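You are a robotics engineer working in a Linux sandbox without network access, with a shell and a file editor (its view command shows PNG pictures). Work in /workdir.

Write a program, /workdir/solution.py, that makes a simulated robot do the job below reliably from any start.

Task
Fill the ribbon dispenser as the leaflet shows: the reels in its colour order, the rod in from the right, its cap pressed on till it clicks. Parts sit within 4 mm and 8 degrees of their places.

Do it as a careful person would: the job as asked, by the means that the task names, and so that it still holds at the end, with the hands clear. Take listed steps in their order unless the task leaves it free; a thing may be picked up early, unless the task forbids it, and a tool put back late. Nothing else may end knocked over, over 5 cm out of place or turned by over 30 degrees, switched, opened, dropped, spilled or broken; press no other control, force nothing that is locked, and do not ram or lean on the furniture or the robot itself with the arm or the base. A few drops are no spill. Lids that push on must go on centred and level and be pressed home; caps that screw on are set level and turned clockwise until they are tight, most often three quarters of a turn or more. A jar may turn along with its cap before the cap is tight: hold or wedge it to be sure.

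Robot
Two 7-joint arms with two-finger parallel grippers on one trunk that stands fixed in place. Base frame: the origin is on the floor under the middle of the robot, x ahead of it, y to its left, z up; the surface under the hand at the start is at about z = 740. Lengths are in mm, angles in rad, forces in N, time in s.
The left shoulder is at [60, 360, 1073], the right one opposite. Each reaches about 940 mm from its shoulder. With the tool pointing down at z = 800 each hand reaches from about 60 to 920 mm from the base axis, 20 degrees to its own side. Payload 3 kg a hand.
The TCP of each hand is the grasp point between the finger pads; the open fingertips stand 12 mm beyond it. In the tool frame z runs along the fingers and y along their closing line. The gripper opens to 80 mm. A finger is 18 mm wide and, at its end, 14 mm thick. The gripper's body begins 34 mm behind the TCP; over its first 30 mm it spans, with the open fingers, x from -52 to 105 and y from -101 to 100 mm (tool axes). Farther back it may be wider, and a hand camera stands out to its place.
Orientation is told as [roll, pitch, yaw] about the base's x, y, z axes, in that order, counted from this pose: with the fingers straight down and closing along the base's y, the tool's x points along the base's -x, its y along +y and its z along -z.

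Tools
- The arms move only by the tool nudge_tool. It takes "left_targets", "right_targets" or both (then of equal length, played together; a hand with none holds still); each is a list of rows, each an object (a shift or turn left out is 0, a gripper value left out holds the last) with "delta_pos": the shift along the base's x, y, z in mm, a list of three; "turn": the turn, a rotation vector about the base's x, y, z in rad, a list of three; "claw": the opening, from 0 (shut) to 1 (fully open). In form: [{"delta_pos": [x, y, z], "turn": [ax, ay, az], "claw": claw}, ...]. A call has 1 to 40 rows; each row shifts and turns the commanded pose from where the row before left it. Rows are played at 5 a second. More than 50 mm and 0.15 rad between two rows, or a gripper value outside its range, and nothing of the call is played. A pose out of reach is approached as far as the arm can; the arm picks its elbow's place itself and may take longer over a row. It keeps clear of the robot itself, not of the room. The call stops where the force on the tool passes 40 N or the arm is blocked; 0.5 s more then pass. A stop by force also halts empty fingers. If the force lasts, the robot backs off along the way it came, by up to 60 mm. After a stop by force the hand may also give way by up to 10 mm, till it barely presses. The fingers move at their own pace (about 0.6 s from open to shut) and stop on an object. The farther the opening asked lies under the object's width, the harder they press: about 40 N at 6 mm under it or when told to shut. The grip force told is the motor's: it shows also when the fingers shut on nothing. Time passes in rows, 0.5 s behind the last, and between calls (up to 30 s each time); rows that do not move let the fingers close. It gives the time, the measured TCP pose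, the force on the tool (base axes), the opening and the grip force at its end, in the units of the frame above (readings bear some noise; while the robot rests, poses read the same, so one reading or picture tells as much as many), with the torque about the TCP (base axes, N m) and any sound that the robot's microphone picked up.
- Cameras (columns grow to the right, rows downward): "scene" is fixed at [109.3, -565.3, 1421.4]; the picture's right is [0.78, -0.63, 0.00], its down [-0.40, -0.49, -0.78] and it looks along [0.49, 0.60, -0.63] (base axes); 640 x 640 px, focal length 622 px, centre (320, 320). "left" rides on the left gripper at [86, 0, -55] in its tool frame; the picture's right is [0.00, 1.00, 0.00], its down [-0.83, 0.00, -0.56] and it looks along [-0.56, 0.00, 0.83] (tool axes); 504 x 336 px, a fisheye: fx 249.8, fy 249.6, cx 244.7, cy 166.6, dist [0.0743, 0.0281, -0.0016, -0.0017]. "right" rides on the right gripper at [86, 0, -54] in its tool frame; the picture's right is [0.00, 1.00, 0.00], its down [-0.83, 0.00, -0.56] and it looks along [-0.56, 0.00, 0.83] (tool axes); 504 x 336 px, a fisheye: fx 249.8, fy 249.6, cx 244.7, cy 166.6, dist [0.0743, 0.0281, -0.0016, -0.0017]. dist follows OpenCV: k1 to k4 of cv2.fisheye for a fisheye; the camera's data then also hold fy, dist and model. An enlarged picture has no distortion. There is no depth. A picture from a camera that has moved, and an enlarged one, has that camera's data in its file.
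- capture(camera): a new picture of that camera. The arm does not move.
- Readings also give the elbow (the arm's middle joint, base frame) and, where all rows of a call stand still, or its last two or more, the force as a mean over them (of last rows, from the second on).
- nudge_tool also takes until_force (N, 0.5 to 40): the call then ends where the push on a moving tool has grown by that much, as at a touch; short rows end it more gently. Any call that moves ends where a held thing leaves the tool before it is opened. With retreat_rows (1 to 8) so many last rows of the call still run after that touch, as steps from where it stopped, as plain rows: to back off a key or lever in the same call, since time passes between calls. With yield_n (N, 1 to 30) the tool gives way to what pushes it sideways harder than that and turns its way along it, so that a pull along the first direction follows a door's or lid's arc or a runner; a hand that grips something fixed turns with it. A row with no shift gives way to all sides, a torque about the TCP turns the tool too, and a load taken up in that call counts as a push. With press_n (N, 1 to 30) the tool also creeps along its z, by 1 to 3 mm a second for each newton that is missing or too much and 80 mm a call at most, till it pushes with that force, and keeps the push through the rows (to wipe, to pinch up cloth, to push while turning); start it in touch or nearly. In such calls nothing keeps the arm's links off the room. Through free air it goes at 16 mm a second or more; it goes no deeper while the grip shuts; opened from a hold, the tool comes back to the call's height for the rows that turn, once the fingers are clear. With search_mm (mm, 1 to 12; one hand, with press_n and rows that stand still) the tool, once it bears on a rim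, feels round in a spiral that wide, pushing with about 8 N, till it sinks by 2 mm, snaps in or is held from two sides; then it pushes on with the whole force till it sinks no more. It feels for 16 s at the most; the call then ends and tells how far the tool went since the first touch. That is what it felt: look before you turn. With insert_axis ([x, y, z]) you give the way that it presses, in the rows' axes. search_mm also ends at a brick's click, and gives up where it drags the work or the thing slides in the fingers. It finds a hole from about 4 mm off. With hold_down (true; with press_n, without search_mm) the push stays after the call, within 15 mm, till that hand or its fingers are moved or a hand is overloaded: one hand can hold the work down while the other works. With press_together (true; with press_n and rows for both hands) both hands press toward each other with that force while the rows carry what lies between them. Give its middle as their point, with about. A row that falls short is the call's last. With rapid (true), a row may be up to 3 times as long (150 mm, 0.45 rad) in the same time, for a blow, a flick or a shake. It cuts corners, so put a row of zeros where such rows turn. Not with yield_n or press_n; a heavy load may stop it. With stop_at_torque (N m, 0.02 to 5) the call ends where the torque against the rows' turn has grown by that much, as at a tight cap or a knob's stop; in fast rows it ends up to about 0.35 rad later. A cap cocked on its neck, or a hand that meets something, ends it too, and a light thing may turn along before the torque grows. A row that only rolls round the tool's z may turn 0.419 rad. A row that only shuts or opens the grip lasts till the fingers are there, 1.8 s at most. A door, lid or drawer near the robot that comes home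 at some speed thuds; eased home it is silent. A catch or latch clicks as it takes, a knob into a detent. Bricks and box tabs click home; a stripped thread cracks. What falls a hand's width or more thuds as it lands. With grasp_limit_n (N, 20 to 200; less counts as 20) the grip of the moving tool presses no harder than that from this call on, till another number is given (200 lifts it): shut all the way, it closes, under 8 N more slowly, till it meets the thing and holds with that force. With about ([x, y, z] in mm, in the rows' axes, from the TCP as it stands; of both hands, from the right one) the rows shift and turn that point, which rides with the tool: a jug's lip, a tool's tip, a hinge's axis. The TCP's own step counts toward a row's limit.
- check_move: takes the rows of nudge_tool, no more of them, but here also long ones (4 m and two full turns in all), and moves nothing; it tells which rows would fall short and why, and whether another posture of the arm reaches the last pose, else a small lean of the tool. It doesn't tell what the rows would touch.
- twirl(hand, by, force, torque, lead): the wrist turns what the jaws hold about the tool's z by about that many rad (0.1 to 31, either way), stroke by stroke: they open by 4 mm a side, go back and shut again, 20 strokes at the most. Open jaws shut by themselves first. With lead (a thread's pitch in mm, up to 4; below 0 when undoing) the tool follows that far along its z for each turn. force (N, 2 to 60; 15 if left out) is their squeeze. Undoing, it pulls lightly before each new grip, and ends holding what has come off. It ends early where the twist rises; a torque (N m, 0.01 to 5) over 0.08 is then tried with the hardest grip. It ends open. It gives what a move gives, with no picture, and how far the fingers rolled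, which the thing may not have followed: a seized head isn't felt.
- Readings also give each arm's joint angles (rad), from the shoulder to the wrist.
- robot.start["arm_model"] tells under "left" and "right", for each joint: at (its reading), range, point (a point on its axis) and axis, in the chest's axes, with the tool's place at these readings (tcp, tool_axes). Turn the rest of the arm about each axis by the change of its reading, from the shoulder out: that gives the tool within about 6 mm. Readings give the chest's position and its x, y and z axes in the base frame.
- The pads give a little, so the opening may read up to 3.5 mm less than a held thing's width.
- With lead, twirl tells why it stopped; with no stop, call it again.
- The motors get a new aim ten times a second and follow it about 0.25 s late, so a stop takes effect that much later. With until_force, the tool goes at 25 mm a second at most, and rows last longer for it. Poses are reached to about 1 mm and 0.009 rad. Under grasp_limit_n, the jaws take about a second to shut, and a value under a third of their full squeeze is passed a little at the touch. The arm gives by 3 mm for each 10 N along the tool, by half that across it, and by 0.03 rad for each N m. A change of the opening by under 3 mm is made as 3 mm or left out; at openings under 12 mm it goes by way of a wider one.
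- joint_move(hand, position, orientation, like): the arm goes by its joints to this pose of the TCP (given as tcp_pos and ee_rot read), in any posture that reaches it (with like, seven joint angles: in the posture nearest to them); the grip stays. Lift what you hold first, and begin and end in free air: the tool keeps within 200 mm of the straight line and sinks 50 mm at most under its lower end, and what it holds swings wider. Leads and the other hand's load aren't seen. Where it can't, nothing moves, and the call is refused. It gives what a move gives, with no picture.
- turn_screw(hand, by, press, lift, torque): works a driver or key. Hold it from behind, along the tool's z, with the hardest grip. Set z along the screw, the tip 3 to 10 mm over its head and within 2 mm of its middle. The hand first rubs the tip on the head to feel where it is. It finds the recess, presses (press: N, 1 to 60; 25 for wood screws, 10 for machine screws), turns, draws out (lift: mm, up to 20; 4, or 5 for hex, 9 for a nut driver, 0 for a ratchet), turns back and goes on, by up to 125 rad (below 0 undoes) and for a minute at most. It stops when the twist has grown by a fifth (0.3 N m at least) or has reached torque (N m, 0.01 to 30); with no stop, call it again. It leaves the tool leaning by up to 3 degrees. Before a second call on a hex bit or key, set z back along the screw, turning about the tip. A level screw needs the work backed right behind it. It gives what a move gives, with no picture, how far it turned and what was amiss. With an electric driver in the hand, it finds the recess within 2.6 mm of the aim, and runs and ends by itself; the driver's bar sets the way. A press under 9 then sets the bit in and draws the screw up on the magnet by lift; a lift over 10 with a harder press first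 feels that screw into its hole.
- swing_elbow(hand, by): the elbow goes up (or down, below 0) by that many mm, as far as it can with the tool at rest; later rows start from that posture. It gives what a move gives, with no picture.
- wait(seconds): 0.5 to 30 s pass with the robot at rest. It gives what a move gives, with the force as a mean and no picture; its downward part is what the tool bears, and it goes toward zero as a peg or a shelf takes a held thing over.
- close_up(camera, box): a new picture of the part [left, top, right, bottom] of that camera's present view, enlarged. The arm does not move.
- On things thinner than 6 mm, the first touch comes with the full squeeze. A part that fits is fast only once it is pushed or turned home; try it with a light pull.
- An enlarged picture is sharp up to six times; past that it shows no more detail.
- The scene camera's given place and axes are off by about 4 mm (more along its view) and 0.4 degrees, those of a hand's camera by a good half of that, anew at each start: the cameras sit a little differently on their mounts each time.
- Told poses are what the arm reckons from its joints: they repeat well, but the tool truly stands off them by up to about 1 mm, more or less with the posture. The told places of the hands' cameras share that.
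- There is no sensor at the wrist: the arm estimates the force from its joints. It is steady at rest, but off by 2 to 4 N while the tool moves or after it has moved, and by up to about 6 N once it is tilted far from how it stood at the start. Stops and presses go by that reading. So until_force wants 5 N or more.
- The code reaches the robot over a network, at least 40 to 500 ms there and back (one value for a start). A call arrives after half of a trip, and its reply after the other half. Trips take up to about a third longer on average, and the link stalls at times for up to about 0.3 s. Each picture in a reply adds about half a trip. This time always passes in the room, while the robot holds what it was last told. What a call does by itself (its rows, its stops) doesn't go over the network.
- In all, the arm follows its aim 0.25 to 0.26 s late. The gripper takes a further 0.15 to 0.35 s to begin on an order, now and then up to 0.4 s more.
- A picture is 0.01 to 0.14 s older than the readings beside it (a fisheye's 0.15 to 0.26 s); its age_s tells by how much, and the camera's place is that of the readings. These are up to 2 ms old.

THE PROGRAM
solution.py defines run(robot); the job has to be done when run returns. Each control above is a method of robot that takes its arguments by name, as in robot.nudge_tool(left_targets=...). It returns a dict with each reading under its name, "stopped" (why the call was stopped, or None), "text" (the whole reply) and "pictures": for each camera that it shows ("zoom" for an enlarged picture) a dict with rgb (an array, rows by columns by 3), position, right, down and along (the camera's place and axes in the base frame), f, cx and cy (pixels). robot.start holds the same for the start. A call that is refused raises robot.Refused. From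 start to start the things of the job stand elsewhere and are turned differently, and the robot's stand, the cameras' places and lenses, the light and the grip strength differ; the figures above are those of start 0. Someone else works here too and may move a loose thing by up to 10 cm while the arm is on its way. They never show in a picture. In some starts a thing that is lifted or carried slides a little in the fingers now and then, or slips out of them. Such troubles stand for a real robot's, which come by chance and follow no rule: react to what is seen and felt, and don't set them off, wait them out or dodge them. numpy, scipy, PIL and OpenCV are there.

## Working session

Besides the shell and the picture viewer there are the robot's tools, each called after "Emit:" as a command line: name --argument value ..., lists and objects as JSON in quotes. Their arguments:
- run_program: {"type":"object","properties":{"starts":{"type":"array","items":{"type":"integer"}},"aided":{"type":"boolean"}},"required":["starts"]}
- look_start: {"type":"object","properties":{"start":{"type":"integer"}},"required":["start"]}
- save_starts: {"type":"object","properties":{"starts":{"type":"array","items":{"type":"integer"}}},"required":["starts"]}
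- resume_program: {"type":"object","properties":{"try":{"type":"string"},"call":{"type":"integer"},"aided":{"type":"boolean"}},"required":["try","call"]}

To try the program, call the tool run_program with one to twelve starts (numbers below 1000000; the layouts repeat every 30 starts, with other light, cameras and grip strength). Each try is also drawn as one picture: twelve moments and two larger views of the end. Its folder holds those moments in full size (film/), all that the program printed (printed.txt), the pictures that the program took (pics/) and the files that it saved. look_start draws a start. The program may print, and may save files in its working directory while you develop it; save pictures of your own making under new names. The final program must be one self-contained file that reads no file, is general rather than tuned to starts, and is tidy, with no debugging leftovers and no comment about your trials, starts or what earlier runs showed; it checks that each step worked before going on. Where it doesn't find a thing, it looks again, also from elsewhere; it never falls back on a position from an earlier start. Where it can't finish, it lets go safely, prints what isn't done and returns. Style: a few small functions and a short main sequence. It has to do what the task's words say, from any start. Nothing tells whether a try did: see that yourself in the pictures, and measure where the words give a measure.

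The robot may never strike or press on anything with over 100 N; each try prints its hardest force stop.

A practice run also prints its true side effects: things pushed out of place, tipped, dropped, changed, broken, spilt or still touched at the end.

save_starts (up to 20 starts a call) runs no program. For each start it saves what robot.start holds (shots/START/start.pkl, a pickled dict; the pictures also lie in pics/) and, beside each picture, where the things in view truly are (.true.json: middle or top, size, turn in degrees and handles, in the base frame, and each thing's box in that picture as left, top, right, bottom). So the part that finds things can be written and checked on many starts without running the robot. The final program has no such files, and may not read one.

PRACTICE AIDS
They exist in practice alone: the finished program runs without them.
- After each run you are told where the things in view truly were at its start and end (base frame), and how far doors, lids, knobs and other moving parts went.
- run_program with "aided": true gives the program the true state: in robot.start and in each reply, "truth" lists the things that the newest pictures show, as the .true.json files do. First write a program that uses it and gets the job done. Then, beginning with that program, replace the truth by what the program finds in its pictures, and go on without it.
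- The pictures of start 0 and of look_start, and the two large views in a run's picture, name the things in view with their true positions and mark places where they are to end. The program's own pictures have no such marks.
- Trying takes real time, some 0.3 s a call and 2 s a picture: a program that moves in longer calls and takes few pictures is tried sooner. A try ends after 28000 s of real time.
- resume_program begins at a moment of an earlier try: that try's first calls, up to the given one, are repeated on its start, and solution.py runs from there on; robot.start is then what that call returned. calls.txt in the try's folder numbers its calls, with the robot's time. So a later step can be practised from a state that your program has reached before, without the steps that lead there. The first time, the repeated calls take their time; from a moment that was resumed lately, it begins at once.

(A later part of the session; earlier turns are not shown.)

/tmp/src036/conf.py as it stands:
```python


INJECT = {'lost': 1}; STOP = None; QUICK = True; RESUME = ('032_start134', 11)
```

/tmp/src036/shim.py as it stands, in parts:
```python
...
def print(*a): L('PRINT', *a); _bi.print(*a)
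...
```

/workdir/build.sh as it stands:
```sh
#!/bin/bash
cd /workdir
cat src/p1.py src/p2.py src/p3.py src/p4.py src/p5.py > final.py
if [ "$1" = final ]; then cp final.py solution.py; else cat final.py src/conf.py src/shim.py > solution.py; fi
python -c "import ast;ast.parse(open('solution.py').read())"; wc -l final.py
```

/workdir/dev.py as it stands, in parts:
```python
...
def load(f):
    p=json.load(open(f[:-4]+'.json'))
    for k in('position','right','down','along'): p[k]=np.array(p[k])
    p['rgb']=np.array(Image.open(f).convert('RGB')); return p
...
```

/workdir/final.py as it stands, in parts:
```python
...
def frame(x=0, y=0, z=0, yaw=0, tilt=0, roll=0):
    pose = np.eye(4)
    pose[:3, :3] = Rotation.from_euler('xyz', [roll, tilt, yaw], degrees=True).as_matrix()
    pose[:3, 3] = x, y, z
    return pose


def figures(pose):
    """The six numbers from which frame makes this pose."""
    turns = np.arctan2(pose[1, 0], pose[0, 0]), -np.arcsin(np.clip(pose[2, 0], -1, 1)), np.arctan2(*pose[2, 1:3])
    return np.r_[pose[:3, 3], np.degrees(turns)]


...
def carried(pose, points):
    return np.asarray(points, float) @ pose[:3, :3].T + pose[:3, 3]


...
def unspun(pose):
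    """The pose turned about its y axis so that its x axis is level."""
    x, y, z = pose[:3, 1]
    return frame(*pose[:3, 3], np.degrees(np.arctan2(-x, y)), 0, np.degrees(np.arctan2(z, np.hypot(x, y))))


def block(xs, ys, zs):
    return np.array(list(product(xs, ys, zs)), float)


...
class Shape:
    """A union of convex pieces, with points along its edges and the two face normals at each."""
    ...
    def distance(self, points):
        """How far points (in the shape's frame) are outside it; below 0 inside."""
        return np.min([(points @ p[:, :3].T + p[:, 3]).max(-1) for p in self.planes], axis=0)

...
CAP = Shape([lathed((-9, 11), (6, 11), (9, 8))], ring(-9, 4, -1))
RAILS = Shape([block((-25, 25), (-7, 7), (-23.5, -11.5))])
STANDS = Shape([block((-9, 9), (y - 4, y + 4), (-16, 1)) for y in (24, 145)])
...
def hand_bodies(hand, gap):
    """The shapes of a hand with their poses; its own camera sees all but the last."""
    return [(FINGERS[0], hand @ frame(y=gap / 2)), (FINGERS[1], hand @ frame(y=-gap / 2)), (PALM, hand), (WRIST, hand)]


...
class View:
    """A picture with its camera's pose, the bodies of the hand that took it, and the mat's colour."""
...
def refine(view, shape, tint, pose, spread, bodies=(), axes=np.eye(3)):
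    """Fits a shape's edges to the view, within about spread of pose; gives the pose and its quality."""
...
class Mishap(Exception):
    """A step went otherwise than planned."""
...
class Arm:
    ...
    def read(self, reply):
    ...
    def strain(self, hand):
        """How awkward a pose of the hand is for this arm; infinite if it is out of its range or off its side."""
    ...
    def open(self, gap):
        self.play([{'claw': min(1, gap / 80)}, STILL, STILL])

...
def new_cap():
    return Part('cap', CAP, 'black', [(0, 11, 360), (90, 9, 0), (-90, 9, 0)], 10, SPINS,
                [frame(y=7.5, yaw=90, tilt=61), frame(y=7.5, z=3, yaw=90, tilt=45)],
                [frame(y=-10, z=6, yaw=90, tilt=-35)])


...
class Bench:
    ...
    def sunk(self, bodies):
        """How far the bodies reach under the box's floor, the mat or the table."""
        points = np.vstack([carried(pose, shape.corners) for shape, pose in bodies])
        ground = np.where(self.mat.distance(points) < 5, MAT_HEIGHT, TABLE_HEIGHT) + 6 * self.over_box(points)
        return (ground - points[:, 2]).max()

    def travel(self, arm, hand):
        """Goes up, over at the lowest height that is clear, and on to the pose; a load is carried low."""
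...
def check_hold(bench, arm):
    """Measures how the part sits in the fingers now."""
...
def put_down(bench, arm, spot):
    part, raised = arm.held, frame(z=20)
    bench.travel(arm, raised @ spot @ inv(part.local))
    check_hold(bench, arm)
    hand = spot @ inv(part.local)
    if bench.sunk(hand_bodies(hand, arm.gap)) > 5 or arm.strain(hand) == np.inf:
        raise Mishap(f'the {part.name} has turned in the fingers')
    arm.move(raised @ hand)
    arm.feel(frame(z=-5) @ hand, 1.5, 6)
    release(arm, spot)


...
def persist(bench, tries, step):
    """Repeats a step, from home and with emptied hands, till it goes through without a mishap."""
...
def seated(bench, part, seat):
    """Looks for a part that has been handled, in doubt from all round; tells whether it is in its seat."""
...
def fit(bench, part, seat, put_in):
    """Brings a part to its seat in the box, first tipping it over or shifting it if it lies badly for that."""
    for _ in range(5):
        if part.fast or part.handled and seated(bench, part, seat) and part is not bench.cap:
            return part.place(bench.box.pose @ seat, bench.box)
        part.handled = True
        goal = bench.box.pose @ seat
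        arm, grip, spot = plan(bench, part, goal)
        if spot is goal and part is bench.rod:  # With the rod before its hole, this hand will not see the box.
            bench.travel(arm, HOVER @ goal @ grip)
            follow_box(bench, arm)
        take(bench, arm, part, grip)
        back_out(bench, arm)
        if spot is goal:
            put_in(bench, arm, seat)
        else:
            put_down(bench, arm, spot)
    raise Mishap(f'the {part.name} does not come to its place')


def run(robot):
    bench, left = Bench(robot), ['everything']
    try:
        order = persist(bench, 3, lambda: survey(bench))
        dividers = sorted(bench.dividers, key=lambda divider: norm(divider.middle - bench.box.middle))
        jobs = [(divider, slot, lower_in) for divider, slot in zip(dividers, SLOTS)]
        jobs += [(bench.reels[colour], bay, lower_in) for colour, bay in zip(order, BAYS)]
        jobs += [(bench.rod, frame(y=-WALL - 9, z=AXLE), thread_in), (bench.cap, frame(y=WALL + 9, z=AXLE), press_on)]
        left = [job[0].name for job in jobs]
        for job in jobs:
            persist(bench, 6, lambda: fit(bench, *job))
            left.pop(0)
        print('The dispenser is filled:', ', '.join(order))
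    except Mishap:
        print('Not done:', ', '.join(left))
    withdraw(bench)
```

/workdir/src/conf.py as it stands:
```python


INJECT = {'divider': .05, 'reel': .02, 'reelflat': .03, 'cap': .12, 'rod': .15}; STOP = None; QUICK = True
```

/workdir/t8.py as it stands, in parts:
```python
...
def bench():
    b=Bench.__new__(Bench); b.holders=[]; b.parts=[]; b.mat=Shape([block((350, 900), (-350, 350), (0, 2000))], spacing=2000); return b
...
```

View /workdir/v/m2.png

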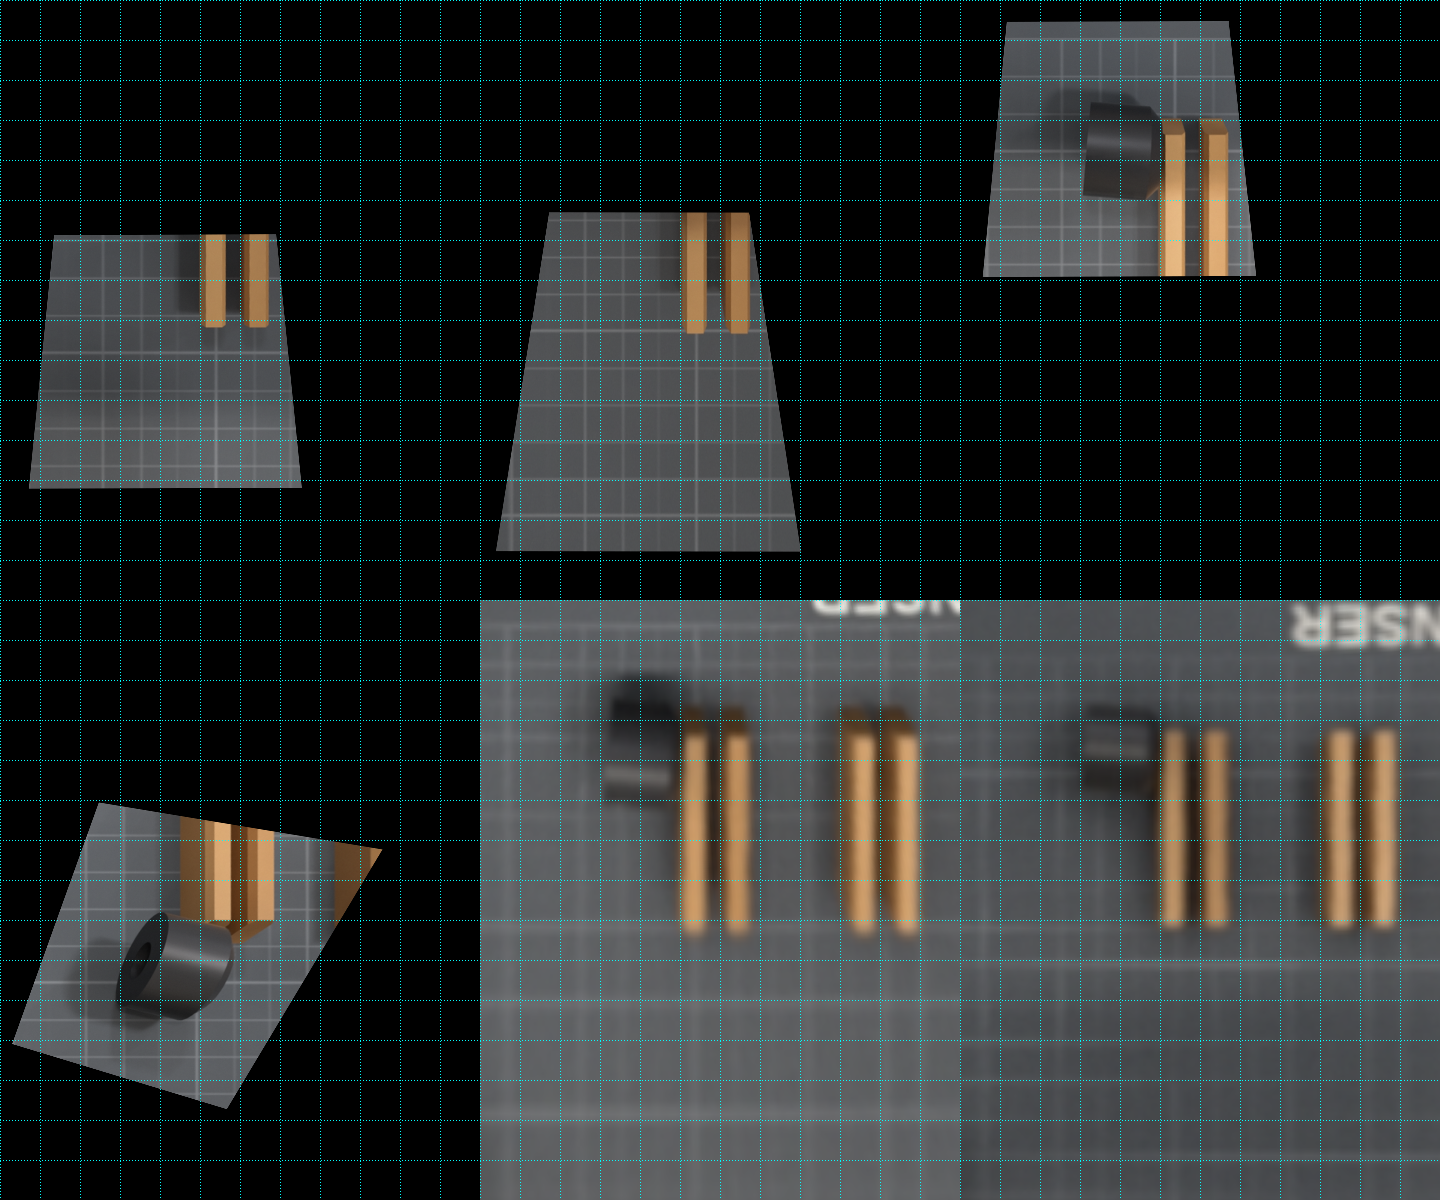

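```bash
cd /workdir && cat > r2.py <<'E'
import sys
from dev import save,load
exec(open('/workdir/final.py').read())
np.set_printoptions(precision=1,suppress=True,linewidth=200)
d='runs/040_start322/pics/'
def hand_of(v):
    # camera in the tool frame -> hand frame (tool x = -hand x, tool z = -hand z)
    F=np.diag([-1,1,-1,1.])
    C=np.eye(4); C[:3]=np.column_stack([(0,1,0),(-.83,0,-.56),(-.56,0,.83),(86,0,-55)]); C[:3,:3]=Rotation.from_matrix(C[:3,:3]).as_matrix()
    return v.told@inv(F@C)
cap=new_cap()
for n in '628','632','650','654':
    v=View(load(d+n+'_zoom.png'),grey=80); h=hand_of(v)
    best=max((refine(v,CAP,'black',frame(x,y,759,yaw),(4,4,1,2,2,10)) for x in (618,624) for y in (160,165,170) for yaw in (-20,)),key=lambda f:f[1])
    hand=frame(z=-60)@h
    print(n,'hand',figures(h),'cap',figures(unspun(best[0])),'q %.2f'%best[1],'grip',figures(inv(unspun(best[0]))@hand))
    rails=frame(586.5,178.8,771.5)
    for gap in 38,33,28,22:
        print('   gap',gap,[round(min(RAILS.distance(carried(inv(rails)@p,s.points)).min(), s.distance(carried(inv(p)@rails,RAILS.points)).min()),1) for s,p in hand_bodies(hand,gap)[:2]])
E
python3 r2.py; awk '$1>=590 && $1<=625' runs/040_start322/calls.txt | tr '\n' ';'
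```

```text
628 hand [646.4 163.  868.8  -0.   -0.2  -0.1] cap [623.4 162.  760.5 -13.7  -0.   -0.1] q 0.80 grip [22.1  6.4 48.3 13.7 -0.2 -0. ]
   gap 38 [np.float64(36.6), np.float64(36.7)]
   gap 33 [np.float64(36.6), np.float64(36.7)]
   gap 28 [np.float64(36.6), np.float64(36.7)]
   gap 22 [np.float64(36.6), np.float64(36.6)]
632 hand [660.1 156.5 831.6  84.4  12.6  31.5] cap [622.1 163.9 759.7 -13.5  -0.   -0.2] q 0.76 grip [38.7  1.8 11.9 98.  12.4 31.5]
   gap 38 [np.float64(16.8), np.float64(51.0)]
   gap 33 [np.float64(16.8), np.float64(48.5)]
   gap 28 [np.float64(18.1), np.float64(46.0)]
   gap 22 [np.float64(20.1), np.float64(43.0)]
650 hand [646.8 162.  871.3   0.2  -0.1   0. ] cap [620.9 161.9 759.6 -12.1  -0.    0.2] q 0.79 grip [25.3  5.6 51.7 12.3 -0.  -0.1]
   gap 38 [np.float64(39.3), np.float64(39.3)]
   gap 33 [np.float64(39.3), np.float64(39.3)]
   gap 28 [np.float64(39.3), np.float64(39.3)]
   gap 22 [np.float64(39.3), np.float64(39.3)]
654 hand [657.5 159.4 831.   85.5  12.7  31.1] cap [619.5 163.8 759.6 -11.9   0.   -0.4] q 0.77 grip [38.1  3.4 11.4 97.3 12.3 31. ]
   gap 38 [np.float64(14.7), np.float64(48.9)]
   gap 33 [np.float64(14.8), np.float64(46.4)]
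   gap 28 [np.float64(15.8), np.float64(43.9)]
   gap 22 [np.float64(17.9), np.float64(40.9)]
590 1052.4 s joint_move;591 1053.7 s nudge_tool;592 1054.6 s joint_move;593 1054.8 s check_move;594 1059.4 s nudge_tool;595 1059.6 s close_up;596 1061.7 s check_move;597 1067.0 s nudge_tool;598 1068.3 s nudge_tool;599 1068.6 s close_up;600 1070.0 s nudge_tool;601 1071.4 s nudge_tool;602 1072.7 s nudge_tool;603 1076.0 s nudge_tool;604 1077.3 s nudge_tool;605 1079.3 s nudge_tool;606 1081.0 s nudge_tool;607 1083.5 s nudge_tool;608 1086.8 s joint_move;609 1088.2 s nudge_tool;610 1089.1 s joint_move;611 1089.3 s check_move;612 1093.8 s nudge_tool;613 1094.0 s close_up;614 1094.8 s check_move;615 1097.7 s nudge_tool;616 1097.9 s close_up;617 1098.4 s check_move;618 1102.2 s nudge_tool;619 1102.4 s close_up;620 1102.9 s check_move;621 1106.6 s nudge_tool;622 1106.9 s close_up;623 1107.2 s check_move;624 1111.8 s nudge_tool;625 1112.0 s capture;
```

```bash
cd /workdir && cp solution.py v/solution_040.py && cp -r src v/src_040 && cat ed.py && grep -n "RAILS = \|def put_down\|part.fast\|persist(bench, 6" src/p*.py && python3 - <<'E'
import glob
def sub(a,b):
    hits=[f for f in sorted(glob.glob('src/p?.py')) if a in open(f).read()]
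    assert len(hits)==1 and open(hits[0]).read().count(a)==1,(a,hits)
    s=open(hits[0]).read(); open(hits[0],'w').write(s.replace(a,b))
sub("RAILS = Shape([block((-25, 25), (-7, 7), (-23.5, -11.5))])","RAILS = Shape([block((-25, 25), (-8.3, 8.3), (-23.5, -11.5))])")
sub('''    part, raised = arm.held, frame(z=20)
    bench.travel(arm, raised @ spot @ inv(part.local))
    check_hold(bench, arm)
    hand = spot @ inv(part.local)
    if bench.sunk(hand_bodies(hand, arm.gap)) > 5 or arm.strain(hand) == np.inf:
        raise Mishap(f'the {part.name} has turned in the fingers')
''','''    """Sets the held part on a spot, making up for a turn in the fingers where the hand can."""
    part, raised, planned = arm.held, frame(z=20), spot @ inv(arm.held.local)
    bench.travel(arm, raised @ planned)
    check_hold(bench, arm)
    hand = spot @ inv(part.local)
    if bench.sunk(hand_bodies(hand, arm.gap)) > 5 or arm.strain(hand) == np.inf:
        hand = planned
''')
sub("        if part.fast or part.handled and seated(bench, part, seat) and part is not bench.cap:",
    "        if part.handled and seated(bench, part, seat) and (part.fast or part is not bench.cap):")
sub("        part.handled = True\n        goal =","        part.handled, part.fast = True, False\n        goal =")
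sub("persist(bench, 6,","persist(bench, 10,")
E
printf "\n\nINJECT = {'cap': .45}; STOP = None; QUICK = True\n" > src/conf.py && ./build.sh && diff v/solution_040.py final.py; sed -n 120,160p src/shim.py
```

```text
def sub(path, old, new, count=1):
    s=open(path).read()
    assert s.count(old)>=1, (path, old)
    open(path,'w').write(s.replace(old,new,count))
def cut(path, start, end, new):
    s=open(path).read(); a=s.index(start); b=s.index(end,a) if end else len(s)
    open(path,'w').write(s[:a]+new+s[b:])
src/p1.py:180:RAILS = Shape([block((-25, 25), (-7, 7), (-23.5, -11.5))])
src/p5.py:137:def put_down(bench, arm, spot):
src/p5.py:324:        if part.fast or part.handled and seated(bench, part, seat) and part is not bench.cap:
src/p5.py:351:            persist(bench, 6, lambda: fit(bench, *job))
1267 final.py
180c180
< RAILS = Shape([block((-25, 25), (-7, 7), (-23.5, -11.5))])
---
> RAILS = Shape([block((-25, 25), (-8.3, 8.3), (-23.5, -11.5))])
1048,1049c1048,1050
<     part, raised = arm.held, frame(z=20)
<     bench.travel(arm, raised @ spot @ inv(part.local))
---
>     """Sets the held part on a spot, making up for a turn in the fingers where the hand can."""
>     part, raised, planned = arm.held, frame(z=20), spot @ inv(arm.held.local)
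>     bench.travel(arm, raised @ planned)
1053c1054
<         raise Mishap(f'the {part.name} has turned in the fingers')
---
>         hand = planned
1234c1235
<         if part.fast or part.handled and seated(bench, part, seat) and part is not bench.cap:
---
>         if part.handled and seated(bench, part, seat) and (part.fast or part is not bench.cap):
1236c1237
<         part.handled = True
---
>         part.handled, part.fast = True, False
1261c1262
<             persist(bench, 6, lambda: fit(bench, *job))
---
>             persist(bench, 10, lambda: fit(bench, *job))
    part = b.parts[st['part']]; part.handled = True
    step = {b.rod: thread_in, b.cap: press_on}.get(part, lower_in); seat = inv(b.box.pose) @ st['goal']
    if INJECT.get('lost'): part.place(HOVER @ st['goal'], known=False)
    persist(b, 2, lambda: fit(b, part, seat, step))
_run = _resume if globals().get('RESUME') else run
def run(robot):
    try: _run(_R(robot))
    except KeyboardInterrupt: pass
    except BaseException:
        L(_tb.format_exc()); raise
    finally:
        L('END real %.0f' % (_time.time() - _t0)); _pk.dump(_moves, open('moves.pkl', 'wb')); _pk.dump(_saved, open('fits.pkl', 'wb'))
```

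Emit:
run_program --starts '[304,322,332,335,338,341,344,347]' --aided true

```text
start 304: the program ran to its end; ended at 1264 s after 676 calls; force stops 0; side effects: none; picture: runs/041_start304/film.png
truly, at the start (base frame, mm): divider middle [435.0, 305.0, 771.0], turned -90.0 degrees; divider middle [435.0, 263.0, 771.0], turned -90.0 degrees; divider middle [435.0, 221.0, 771.0], turned -90.0 degrees; divider middle [435.0, 179.0, 771.0], turned -90.0 degrees; ribbon reel middle [635.0, -245.0, 758.0], turned -90.0 degrees; ribbon reel middle [625.0, 195.0, 758.0], turned -90.0 degrees; ribbon reel middle [535.0, 285.0, 758.0], turned -90.0 degrees; ribbon reel middle [605.0, -102.0, 758.0], turned 38.0 degrees; ribbon reel middle [625.0, 295.0, 758.0], turned -90.0 degrees; wooden rod middle [435.0, -173.0, 764.0], turned -86.0 degrees; end cap middle [389.0, -23.0, 757.0], turned -177.0 degrees; ribbon dispenser middle [560.0, 25.0, 775.0], turned -90.0 degrees; ribbon dispenser board middle [520.0, 25.0, 752.0], turned -90.0 degrees; ribbon dispenser leaflet middle [810.0, -39.0, 873.0], turned -85.0 degrees
truly, at the end (base frame, mm): divider middle [558.0, -16.0, 777.0], turned -91.0 degrees; divider middle [558.0, 12.0, 777.0], turned -91.0 degrees; divider middle [558.0, 39.0, 777.0], turned -91.0 degrees; divider middle [559.0, 67.0, 777.0], turned -91.0 degrees; ribbon reel middle [558.0, 81.0, 782.0], turned 178.0 degrees; ribbon reel middle [558.0, 54.0, 782.0], turned 179.0 degrees; ribbon reel middle [559.0, 26.0, 782.0], turned -1.0 degrees; ribbon reel middle [558.0, -1.0, 782.0], turned 180.0 degrees; ribbon reel middle [557.0, -29.0, 782.0], turned -1.0 degrees; wooden rod middle [559.0, 22.0, 781.0], turned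 -1.0 degrees; end cap middle [560.0, 110.0, 781.0], turned -1.0 degrees
Mishap: the cap slipped from the fingers
Mishap: the cap has moved
The dispenser is filled: red, yellow, green, blue, pink

start 322: the program ran to its end; ended at 1190 s after 668 calls; force stops 0; side effects: none; picture: runs/041_start322/film.png
truly, at the start (base frame, mm): divider middle [585.0, 305.0, 771.0], turned -90.0 degrees; divider middle [585.0, 263.0, 771.0], turned -90.0 degrees; divider middle [585.0, 221.0, 771.0], turned -90.0 degrees; divider middle [585.0, 179.0, 771.0], turned -90.0 degrees; ribbon reel middle [753.0, -243.0, 758.0], turned 24.0 degrees; ribbon reel middle [751.0, 189.0, 758.0], turned 167.0 degrees; ribbon reel middle [630.0, 371.0, 758.0], turned 20.0 degrees; ribbon reel middle [770.0, -153.0, 758.0], turned -57.0 degrees; ribbon reel middle [775.0, 295.0, 758.0], turned -90.0 degrees; wooden rod middle [585.0, -173.0, 764.0], turned -87.0 degrees; end cap middle [522.0, 38.0, 757.0], turned 129.0 degrees; ribbon dispenser board middle [670.0, 25.0, 752.0], turned -90.0 degrees; ribbon dispenser middle [710.0, 25.0, 775.0], turned -90.0 degrees
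truly, at the end (base frame, mm): divider middle [686.0, -16.0, 777.0], turned -99.0 degrees; divider middle [690.0, 12.0, 777.0], turned -99.0 degrees; divider middle [694.0, 39.0, 777.0], turned -99.0 degrees; divider middle [699.0, 66.0, 777.0], turned -99.0 degrees; ribbon reel middle [702.0, 79.0, 782.0], turned -10.0 degrees; ribbon reel middle [698.0, 53.0, 782.0], turned -9.0 degrees; ribbon reel middle [693.0, 24.0, 782.0], turned -10.0 degrees; ribbon reel middle [689.0, -2.0, 782.0], turned 172.0 degrees; ribbon reel middle [683.0, -29.0, 782.0], turned -9.0 degrees; wooden rod middle [692.0, 22.0, 781.0], turned -9.0 degrees; end cap middle [706.0, 109.0, 781.0], turned 171.0 degrees
Mishap: the divider slipped from the fingers
Mishap: the yellow reel slipped from the fingers
The dispenser is filled: red, yellow, green, blue, pink

start 332: the program ran to its end; ended at 1127 s after 726 calls; force stops 0; side effects: none; picture: runs/041_start332/film.png
truly, at the start (base frame, mm): divider middle [535.0, 305.0, 771.0], turned -90.0 degrees; divider middle [535.0, 263.0, 771.0], turned -90.0 degrees; divider middle [535.0, 221.0, 771.0], turned -90.0 degrees; divider middle [535.0, 179.0, 771.0], turned -90.0 degrees; ribbon reel middle [735.0, -245.0, 758.0], turned -90.0 degrees; ribbon reel middle [727.0, 281.0, 758.0], turned 73.0 degrees; ribbon reel middle [654.0, 373.0, 758.0], turned 113.0 degrees; ribbon reel middle [699.0, -160.0, 758.0], turned 178.0 degrees; ribbon reel middle [747.0, 369.0, 758.0], turned 18.0 degrees; wooden rod middle [535.0, -173.0, 764.0], turned -86.0 degrees; end cap middle [598.0, 140.0, 757.0], turned -74.0 degrees; ribbon dispenser middle [660.0, 25.0, 775.0], turned -90.0 degrees; ribbon dispenser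 board middle [620.0, 25.0, 752.0], turned -90.0 degrees
truly, at the end (base frame, mm): divider middle [668.0, -16.0, 777.0], turned -88.0 degrees; divider middle [667.0, 11.0, 777.0], turned -87.0 degrees; divider middle [666.0, 39.0, 777.0], turned -87.0 degrees; divider middle [665.0, 66.0, 777.0], turned -87.0 degrees; ribbon reel middle [662.0, 81.0, 782.0], turned -176.0 degrees; ribbon reel middle [664.0, 52.0, 782.0], turned -178.0 degrees; ribbon reel middle [666.0, 26.0, 782.0], turned 3.0 degrees; ribbon reel middle [667.0, -3.0, 782.0], turned 2.0 degrees; ribbon reel middle [667.0, -30.0, 782.0], turned -179.0 degrees; wooden rod middle [666.0, 21.0, 781.0], turned 73.0 degrees; end cap middle [662.0, 109.0, 781.0], turned -177.0 degrees
Mishap: the cap slipped from the fingers
Mishap: the cap has moved
The dispenser is filled: red, yellow, green, blue, pink

start 335: the program ran to its end; ended at 1210 s after 686 calls; force stops 0; side effects: none; picture: runs/041_start335/film.png
truly, at the start (base frame, mm): divider middle [385.0, 355.0, 771.0], turned -90.0 degrees; divider middle [385.0, 313.0, 771.0], turned -90.0 degrees; divider middle [385.0, 271.0, 771.0], turned -90.0 degrees; divider middle [385.0, 229.0, 771.0], turned -90.0 degrees; ribbon reel middle [585.0, -195.0, 758.0], turned -90.0 degrees; ribbon reel middle [612.0, 143.0, 758.0], turned -179.0 degrees; ribbon reel middle [478.0, 224.0, 758.0], turned -121.0 degrees; ribbon reel middle [611.0, -119.0, 758.0], turned -95.0 degrees; ribbon reel middle [575.0, 345.0, 758.0], turned -90.0 degrees; wooden rod middle [385.0, -123.0, 764.0], turned -85.0 degrees; end cap middle [377.0, 7.0, 757.0], turned 145.0 degrees; ribbon dispenser leaflet middle [785.0, 32.0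, 873.0], turned -90.0 degrees; ribbon dispenser middle [510.0, 75.0, 775.0], turned -90.0 degrees; ribbon dispenser board middle [470.0, 75.0, 752.0], turned -90.0 degrees
truly, at the end (base frame, mm): divider middle [518.0, 35.0, 777.0], turned -89.0 degrees; divider middle [517.0, 62.0, 777.0], turned -89.0 degrees; divider middle [517.0, 90.0, 777.0], turned -88.0 degrees; divider middle [516.0, 118.0, 777.0], turned -88.0 degrees; ribbon reel middle [515.0, 131.0, 782.0], turned -178.0 degrees; ribbon reel middle [517.0, 104.0, 782.0], turned 2.0 degrees; ribbon reel middle [515.0, 76.0, 782.0], turned 1.0 degrees; ribbon reel middle [516.0, 50.0, 782.0], turned -179.0 degrees; ribbon reel middle [516.0, 21.0, 782.0], turned 1.0 degrees; wooden rod middle [517.0, 73.0, 781.0], turned 4.0 degrees; end cap middle [514.0, 161.0, 781.0], turned -178.0 degrees
Mishap: the red reel slipped from the fingers
Mishap: the cap slipped from the fingers
The dispenser is filled: red, yellow, green, blue, pink

start 338: the program ran to its end; ended at 1085 s after 642 calls; force stops 0; side effects: none; picture: runs/041_start338/film.png
truly, at the start (base frame, mm): divider middle [435.0, 155.0, 771.0], turned -90.0 degrees; divider middle [435.0, 113.0, 771.0], turned -90.0 degrees; divider middle [435.0, 71.0, 771.0], turned -90.0 degrees; divider middle [435.0, 29.0, 771.0], turned -90.0 degrees; ribbon reel middle [654.0, -369.0, 758.0], turned 94.0 degrees; ribbon reel middle [643.0, 57.0, 758.0], turned 74.0 degrees; ribbon reel middle [528.0, 155.0, 758.0], turned -25.0 degrees; ribbon reel middle [635.0, -295.0, 758.0], turned -90.0 degrees; ribbon reel middle [634.0, 187.0, 758.0], turned 82.0 degrees; wooden rod middle [435.0, -323.0, 764.0],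 turned -85.0 degrees; end cap middle [483.0, -6.0, 757.0], turned 82.0 degrees; ribbon dispenser middle [560.0, -125.0, 775.0], turned -90.0 degrees; ribbon dispenser board middle [520.0, -125.0, 752.0], turned -90.0 degrees; ribbon dispenser leaflet middle [825.0, -172.0, 873.0], turned -96.0 degrees
truly, at the end (base frame, mm): divider middle [563.0, -165.0, 777.0], turned -89.0 degrees; divider middle [563.0, -138.0, 777.0], turned -89.0 degrees; divider middle [563.0, -110.0, 777.0], turned -89.0 degrees; divider middle [563.0, -83.0, 777.0], turned -89.0 degrees; ribbon reel middle [563.0, -70.0, 782.0], turned 1.0 degrees; ribbon reel middle [561.0, -97.0, 782.0], turned -179.0 degrees; ribbon reel middle [562.0, -125.0, 782.0], turned 1.0 degrees; ribbon reel middle [562.0, -151.0, 782.0], turned 1.0 degrees; ribbon reel middle [563.0, -180.0, 782.0], turned -179.0 degrees; wooden rod middle [563.0, -127.0, 781.0], turned 1.0 degrees; end cap middle [561.0, -39.0, 781.0], turned -179.0 degrees
Mishap: the cap slipped from the fingers
Mishap: the cap has moved
The dispenser is filled: red, yellow, green, blue, pink

start 341: the program ran to its end; ended at 1119 s after 611 calls; force stops 0; side effects: none; picture: runs/041_start341/film.png
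truly, at the start (base frame, mm): divider middle [435.0, 355.0, 771.0], turned -90.0 degrees; divider middle [435.0, 313.0, 771.0], turned -90.0 degrees; divider middle [435.0, 271.0, 771.0], turned -90.0 degrees; divider middle [435.0, 229.0, 771.0], turned -90.0 degrees; ribbon reel middle [612.0, -177.0, 758.0], turned -13.0 degrees; ribbon reel middle [588.0, 233.0, 758.0], turned 75.0 degrees; ribbon reel middle [554.0, 368.0, 758.0], turned -74.0 degrees; ribbon reel middle [627.0, -88.0, 758.0], turned 61.0 degrees; ribbon reel middle [642.0, 367.0, 758.0], turned 89.0 degrees; wooden rod middle [435.0, -123.0, 764.0], turned -86.0 degrees; end cap middle [437.0, 23.0, 757.0], turned -91.0 degrees; ribbon dispenser middle [560.0, 75.0, 775.0], turned -90.0 degrees; ribbon dispenser board middle [520.0, 75.0, 752.0], turned -90.0 degrees
truly, at the end (base frame, mm): divider middle [563.0, 35.0, 777.0], turned -89.0 degrees; divider middle [563.0, 63.0, 777.0], turned -89.0 degrees; divider middle [563.0, 90.0, 777.0], turned -89.0 degrees; divider middle [562.0, 118.0, 777.0], turned -89.0 degrees; ribbon reel middle [561.0, 131.0, 782.0], turned -179.0 degrees; ribbon reel middle [562.0, 104.0, 782.0], turned -179.0 degrees; ribbon reel middle [561.0, 76.0, 782.0], turned -178.0 degrees; ribbon reel middle [560.0, 50.0, 782.0], turned 1.0 degrees; ribbon reel middle [564.0, 22.0, 782.0], turned 1.0 degrees; wooden rod middle [562.0, 73.0, 781.0], turned 1.0 degrees; end cap middle [561.0, 161.0, 781.0], turned 1.0 degrees
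Mishap: the cap slipped from the fingers
The dispenser is filled: red, yellow, green, blue, pink

start 344: the program ran to its end; ended at 1088 s after 640 calls; force stops 0; side effects: none; picture: runs/041_start344/film.png
truly, at the start (base frame, mm): divider middle [385.0, 355.0, 771.0], turned -90.0 degrees; divider middle [385.0, 313.0, 771.0], turned -90.0 degrees; divider middle [385.0, 271.0, 771.0], turned -90.0 degrees; divider middle [385.0, 229.0, 771.0], turned -90.0 degrees; ribbon reel middle [585.0, -195.0, 758.0], turned -90.0 degrees; ribbon reel middle [580.0, 228.0, 758.0], turned 8.0 degrees; ribbon reel middle [470.0, 423.0, 758.0], turned 140.0 degrees; ribbon reel middle [557.0, -53.0, 758.0], turned 87.0 degrees; ribbon reel middle [604.0, 419.0, 758.0], turned -115.0 degrees; wooden rod middle [385.0, -123.0, 764.0], turned -86.0 degrees; end cap middle [364.0, 87.0, 757.0], turned -166.0 degrees; ribbon dispenser leaflet middle [776.0, 15.0, 873.0], turned -97.0 degrees; ribbon dispenser middle [510.0, 75.0, 775.0], turned -90.0 degrees; ribbon dispenser board middle [470.0, 75.0, 752.0], turned -90.0 degrees
truly, at the end (base frame, mm): divider middle [510.0, 35.0, 777.0], turned -90.0 degrees; divider middle [510.0, 62.0, 777.0], turned -90.0 degrees; divider middle [510.0, 89.0, 777.0], turned -90.0 degrees; divider middle [510.0, 117.0, 777.0], turned -90.0 degrees; ribbon reel middle [508.0, 131.0, 782.0], turned 180.0 degrees; ribbon reel middle [510.0, 105.0, 782.0], turned 0.0 degrees; ribbon reel middle [510.0, 75.0, 782.0], turned -179.0 degrees; ribbon reel middle [512.0, 49.0, 782.0], turned 0.0 degrees; ribbon reel middle [509.0, 21.0, 782.0], turned 1.0 degrees; wooden rod middle [511.0, 73.0, 781.0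], turned 0.0 degrees; end cap middle [510.0, 161.0, 781.0], turned 0.0 degrees
Mishap: the right hand cannot rise
Mishap: the cap slipped from the fingers
The dispenser is filled: red, yellow, green, blue, pink

start 347: the program ran to its end; ended at 1337 s after 640 calls; force stops 0; side effects: none; picture: runs/041_start347/film.png
truly, at the start (base frame, mm): divider middle [485.0, 255.0, 771.0], turned -90.0 degrees; divider middle [485.0, 213.0, 771.0], turned -90.0 degrees; divider middle [485.0, 171.0, 771.0], turned -90.0 degrees; divider middle [485.0, 129.0, 771.0], turned -90.0 degrees; ribbon reel middle [645.0, -291.0, 758.0], turned -141.0 degrees; ribbon reel middle [642.0, 141.0, 758.0], turned 123.0 degrees; ribbon reel middle [585.0, 235.0, 758.0], turned -90.0 degrees; ribbon reel middle [654.0, -153.0, 758.0], turned -75.0 degrees; ribbon reel middle [719.0, 272.0, 758.0], turned -93.0 degrees; wooden rod middle [485.0, -223.0, 764.0], turned -86.0 degrees; end cap middle [475.0, 68.0, 757.0], turned 71.0 degrees; ribbon dispenser middle [610.0, -25.0, 775.0], turned -90.0 degrees; ribbon dispenser board middle [570.0, -25.0, 752.0], turned -90.0 degrees; ribbon dispenser leaflet middle [863.0, -55.0, 873.0], turned -86.0 degrees
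truly, at the end (base frame, mm): divider middle [611.0, -66.0, 777.0], turned -90.0 degrees; divider middle [611.0, -38.0, 777.0], turned -90.0 degrees; divider middle [610.0, -11.0, 777.0], turned -90.0 degrees; divider middle [610.0, 17.0, 777.0], turned -90.0 degrees; ribbon reel middle [610.0, 31.0, 782.0], turned -180.0 degrees; ribbon reel middle [612.0, 3.0, 782.0], turned 0.0 degrees; ribbon reel middle [610.0, -25.0, 782.0], turned 0.0 degrees; ribbon reel middle [612.0, -52.0, 782.0], turned -180.0 degrees; ribbon reel middle [612.0, -80.0, 782.0], turned 0.0 degrees; wooden rod middle [611.0, -28.0, 781.0], turned 0.0 degrees; end cap middle [611.0, 60.0, 781.0], turned -180.0 degrees
Mishap: the red reel has moved
Mishap: the cap slipped from the fingers
The dispenser is filled: red, yellow, green, blue, pink
```

```bash
cd /workdir && for d in runs/041_*; do echo "== $d"; grep -h "INJECT" $d/log.txt | cut -c1-110; grep -A6 "locate cap" $d/log.txt | tail -7 | grep -h "watch\|SEATED\|FALLEN" | cut -c1-190; done; echo; grep -h "dispenser white" runs/041_start322/log.txt | grep -v "moved [01]\.[0-9] " | cut -c1-200; echo; grep -B7 -A5 "cannot rise" runs/041_start344/log.txt | cut -c1-250 | head -30
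```

```text
== runs/041_start304
[537 t963 cpu28] INJECT cap row 0 of 27 hand in box frame [-167.8  -50.    64.6] []
[672 t1252 cpu56] watch left ok pic 672 cap black q 0.85 at [560.  110.2 780.9  -0.9  -1.2   0.6] moved 2.0 err [-0.   0.2 -0.1] (y-1.0 t90)
[672 t1252 cpu56] SEATED cap [ 0.  84.1 34.   0.  -0.   0. ] apart 0.0
== runs/041_start322
[664 t1178 cpu71] watch left ok pic 664 cap black q 0.78 at [707.  107.5 780.7  -9.3  -5.2  -0.3] moved 2.3 err [ 1.  -1.5 -0.3] (y171.0 t90)
[664 t1178 cpu71] SEATED cap [ 0.  84.1 34.  -0.  -0.   0. ] apart 0.0
== runs/041_start332
[551 t807 cpu28] INJECT cap row 18 of 30 hand in box frame [-76.2 128.9  55.1] []
[722 t1118 cpu72] watch left ok pic 722 cap black q 0.80 at [661.  107.2 779.8   2.9   4.5   0.3] moved 3.4 err [-1.  -1.8 -1.2] (y-177.0 t90)
[722 t1118 cpu72] SEATED cap [ 0.  84.1 34.  -0.  -0.   0. ] apart 0.0
== runs/041_start335
[564 t962 cpu43] INJECT cap row 21 of 28 hand in box frame [-79.2 131.6  66.4] []
[682 t1200 cpu64] watch left ok pic 682 cap black q 0.87 at [514.9 161.4 781.9   1.8   1.1   0.2] moved 1.9 err [0.9 0.4 0.9] (y-178.0 t90)
[682 t1200 cpu64] SEATED cap [ 0.  84.1 34.  -0.  -0.   0. ] apart 0.0
== runs/041_start338
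[544 t895 cpu28] INJECT cap row 2 of 9 hand in box frame [ -0.4 114.   59.9] []
[638 t1075 cpu49] watch left ok pic 638 cap black q 0.86 at [561.3 -40.7 780.8   1.1  -0.6   0.1] moved 2.4 err [ 0.3 -1.7 -0.2] (y-179.0 t90)
[638 t1075 cpu49] SEATED cap [ 0.  84.1 34.   0.  -0.   0. ] apart 0.0
== runs/041_start341
[526 t931 cpu27] INJECT cap row 5 of 28 hand in box frame [-114.6   -9.7   54.4] []
[607 t1108 cpu47] watch left ok pic 607 cap black q 0.82 at [561.3 160.9 780.7   0.8  -2.1   0.4] moved 1.2 err [ 0.3 -0.1 -0.3] (y1.0 t90)
[607 t1108 cpu47] SEATED cap [ 0.  84.1 34.  -0.  -0.   0. ] apart 0.0
== runs/041_start344
[538 t896 cpu25] INJECT cap row 2 of 9 hand in box frame [ -0.6 112.4  60.2] []
[636 t1078 cpu49] watch left ok pic 636 cap black q 0.85 at [510.4 161.3 780.    0.4   7.1   0.3] moved 2.6 err [ 0.4  0.3 -1. ] (y0.0 t90)
[636 t1078 cpu49] SEATED cap [ 0.  84.1 34.  -0.  -0.   0. ] apart 0.0
== runs/041_start347
[560 t1144 cpu45] INJECT cap row 6 of 27 hand in box frame [-119.5  103.5   54.3] []
[636 t1324 cpu66] watch left ok pic 636 cap black q 0.84 at [611.4  59.2 781.1  -0.2 -34.6   0.1] moved 2.1 err [ 0.4 -0.8  0.1] (y-180.0 t90)
[636 t1324 cpu66] SEATED cap [ 0.  84.1 34.   0.  -0.   0. ] apart 0.0

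[11 t16 cpu1] watch left ok pic 11 dispenser white q 0.83 0.83 0.83 0.83 at [712.4  24.9 749.7  -0.   -0.   -0. ] moved 16.4 err [ 2.4 -0.1  1.7] (y-90.0 t0)
[25 t38 cpu1] fit pic 23 dispenser white q 0.92 at [711.3  26.6 748.8  -0.    0.2  -0.3] moved 2.0 err [1.4 1.7 0.8] (y-90.0 t0)
[28 t42 cpu2] fit pic 26 dispenser white q 0.88 at [710.5  22.8 748.9  -0.    0.4   0.1] moved 2.1 err [ 0.7 -2.2  0.9] (y-90.0 t0)
[29 t42 cpu2] fit pic 29 dispenser white q 0.88 at [710.8  22.8 750.   -0.    0.1   0.1] moved 2.1 err [ 0.9 -2.2  2. ] (y-90.0 t0)
[37 t56 cpu2] fit pic 35 dispenser white q 0.91 at [708.6  24.5 744.9  -0.6   0.3   0. ] moved 3.3 err [-1.3 -0.5 -3.1] (y-90.0 t0)
[40 t61 cpu2] fit pic 38 dispenser white q 0.86 at [709.9  25.9 744.2  -0.5  -0.    0.1] moved 4.0 err [-0.1  0.9 -3.8] (y-90.0 t0)
[43 t64 cpu2] fit pic 41 dispenser white q 0.91 at [709.1  26.9 745.1  -0.5   0.6   0.2] moved 3.5 err [-0.6  1.8 -2.9] (y-90.0 t0)
[46 t71 cpu2] fit pic 44 dispenser white q 0.89 at [709.5  24.9 743.8  -0.6   0.2   0.2] moved 4.6 err [-0.4 -0.2 -4.2] (y-90.0 t0)
[47 t71 cpu2] fit pic 47 dispenser white q 0.89 at [710.   25.1 745.6  -0.5   0.3   0. ] moved 2.6 err [ 0.2  0.  -2.4] (y-90.0 t0)
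[550 t1023 cpu69] watch left ok pic 550 dispenser white q 0.85 at [711.3  24.9 748.3   0.2  -0.    0. ] moved 2.8 err [ 1.3 -0.1  0.3] (y-90.0 t0)
[563 t1038 cpu69] watch left ok pic 563 dispenser white q 0.86 at [710.2  25.8 748.3  -0.6  -0.1   0.1] moved 2.3 err [ 1.2 -0.3  0.3] (y-91.0 t0)
[570 t1046 cpu69] watch left ok pic 570 dispenser white q 0.87 at [708.3  26.  748.3  -2.1  -0.    0.1] moved 4.0 err [ 1.2 -0.1  0.3] (y-92.0 t0)
[577 t1054 cpu69] watch left ok pic 577 dispenser white q 0.88 at [706.5  26.3 748.3  -3.3  -0.    0.1] moved 3.4 err [1.5 0.3 0.3] (y-93.0 t0)
[581 t1058 cpu69] watch left ok pic 581 dispenser white q 0.87 at [705.2  26.7 748.3  -4.4  -0.    0. ] moved 2.7 err [ 2.2 -0.3  0.3] (y-94.0 t0)
[588 t1066 cpu69] watch left ok pic 588 dispenser white q 0.87 at [704.1  26.8 748.3  -5.2  -0.    0.1] moved 2.2 err [ 2.  -0.3  0.3] (y-95.0 t0)
[594 t1072 cpu70] watch left ok pic 594 dispenser white q 0.87 at [702.9  27.  748.2  -6.2  -0.    0. ] moved 2.5 err [ 1.8 -0.   0.2] (y-96.0 t0)
[598 t1076 cpu70] watch left ok pic 598 dispenser white q 0.86 at [701.7  27.2 748.2  -7.   -0.    0. ] moved 2.4 err [1.7 0.2 0.2] (y-97.0 t0)
[605 t1084 cpu70] watch left ok pic 605 dispenser white q 0.86 at [700.6  27.5 748.2  -7.9  -0.    0. ] moved 2.3 err [1.6 0.5 0.2] (y-98.0 t0)
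[608 t1088 cpu70] watch left ok pic 608 dispenser white q 0.88 at [699.6  27.7 748.3  -8.7  -0.    0. ] moved 2.1 err [1.5 0.7 0.3] (y-99.0 t0)
[614 t1096 cpu70] watch left ok pic 614 dispenser white q 0.89 at [698.4  27.7 748.2  -9.5  -0.1   0. ] moved 2.3 err [ 1.3 -0.3  0.2] (y-100.0 t0)
[624 t1108 cpu70] watch left ok pic 624 dispenser white q 0.85 at [695.3  28.7 748.2  -9.6  -0.    0. ] moved 2.2 err [ 1.3 -0.3  0.2] (y-100.0 t0)
[627 t1112 cpu70] watch right ok pic 627 dispenser white q 0.88 at [694.   30.8 750.1  -9.7   0.1   0.1] moved 2.0 err [0.1 1.7 2.1] (y-100.0 t0)
[640 t1136 cpu70] watch left ok pic 640 dispenser white q 0.89 at [694.2  27.3 749.1  -9.6  -0.   -0. ] moved 3.4 err [ 0.2 -1.7  1.1] (y-100.0 t0)
[663 t1178 cpu71] watch left ok pic 663 dispenser white q 0.83 at [693.3  23.9 748.9  -9.4   0.    0.1] moved 3.7 err [ 0.3 -1.1  0.9] (y-99.0 t0)

[212 t350 cpu19] hold pic 212 reel red q 0.69 at [ 540.4 -220.8  796.6 -120.    -0.1   -0.5] moved 0.6 err [ 0.4 -0.8  0.6] (y-120.0 t90)
[212 t350 cpu19]   grip [-0.3  5.2  0.7 90.  61.4 -0.1] gap 55.4
[214 t356 cpu19] nudge_tool ['right_targets'] stopped in row 16 (right hand): the force on the tool changed by as much as was asked; the commanded pose now  ('right', [544.3, -222.0, 777.6], [1.1, 1.5, 2.9], 55.4)
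[214 t356 cpu19]   feel left 5.9 [-0.3  0.3  5.9] F [1.1 1.5 2.9]
[214 t356 cpu19] release [ 544.3 -222.   777.6  -29.8   61.4    0.1] F [1.1 1.5 2.9]
[216 t359 cpu19] locate red reel
[217 t360 cpu19] nudge_tool ['right_targets'] stopped in row 2 (right hand): the arm was blocked; the commanded pose is now the measured one ('right', [543.9, -221.1, 855.3], [2.3, 0.0, -0.9], 66.4)
[217 t360 cpu19] MISHAP in locate the right hand cannot rise
[217 t360 cpu19] MISHAP in fit the right hand cannot rise
[217 t360 cpu19] PRINT Mishap: the right hand cannot rise
[219 t362 cpu19] untwist left [-0.098, -0.155, -0.145, 2.386, -0.028, 0.909, -0.225] [-0.098, -0.155, -0.145, 2.386, -0.028, 0.909, -0.225] None
[221 t367 cpu19] untwist right [-0.728, 0.705, 0.974, 1.682, 0.187, 1.806, 0.853] [0.028, -0.192, 0.049, 2.426, 0.014, 0.908, 0.068] None
[221 t367 cpu19] locate red reel
[224 t370 cpu19] watch right ok pic 224 reel red q 0.84 at [ 538.7 -221.2  776.9 -119.9    8.     0.1] moved 1.9 err [-0.3 -0.2  0.9] (y-120.0 t90)
[225 t370 cpu19] PLAN red reel right hand [ 538.7 -221.2  804.9   60.     0.    -0. ] to [510.  131.3 810.5   0.2  -0.    0. ] final w 20
```

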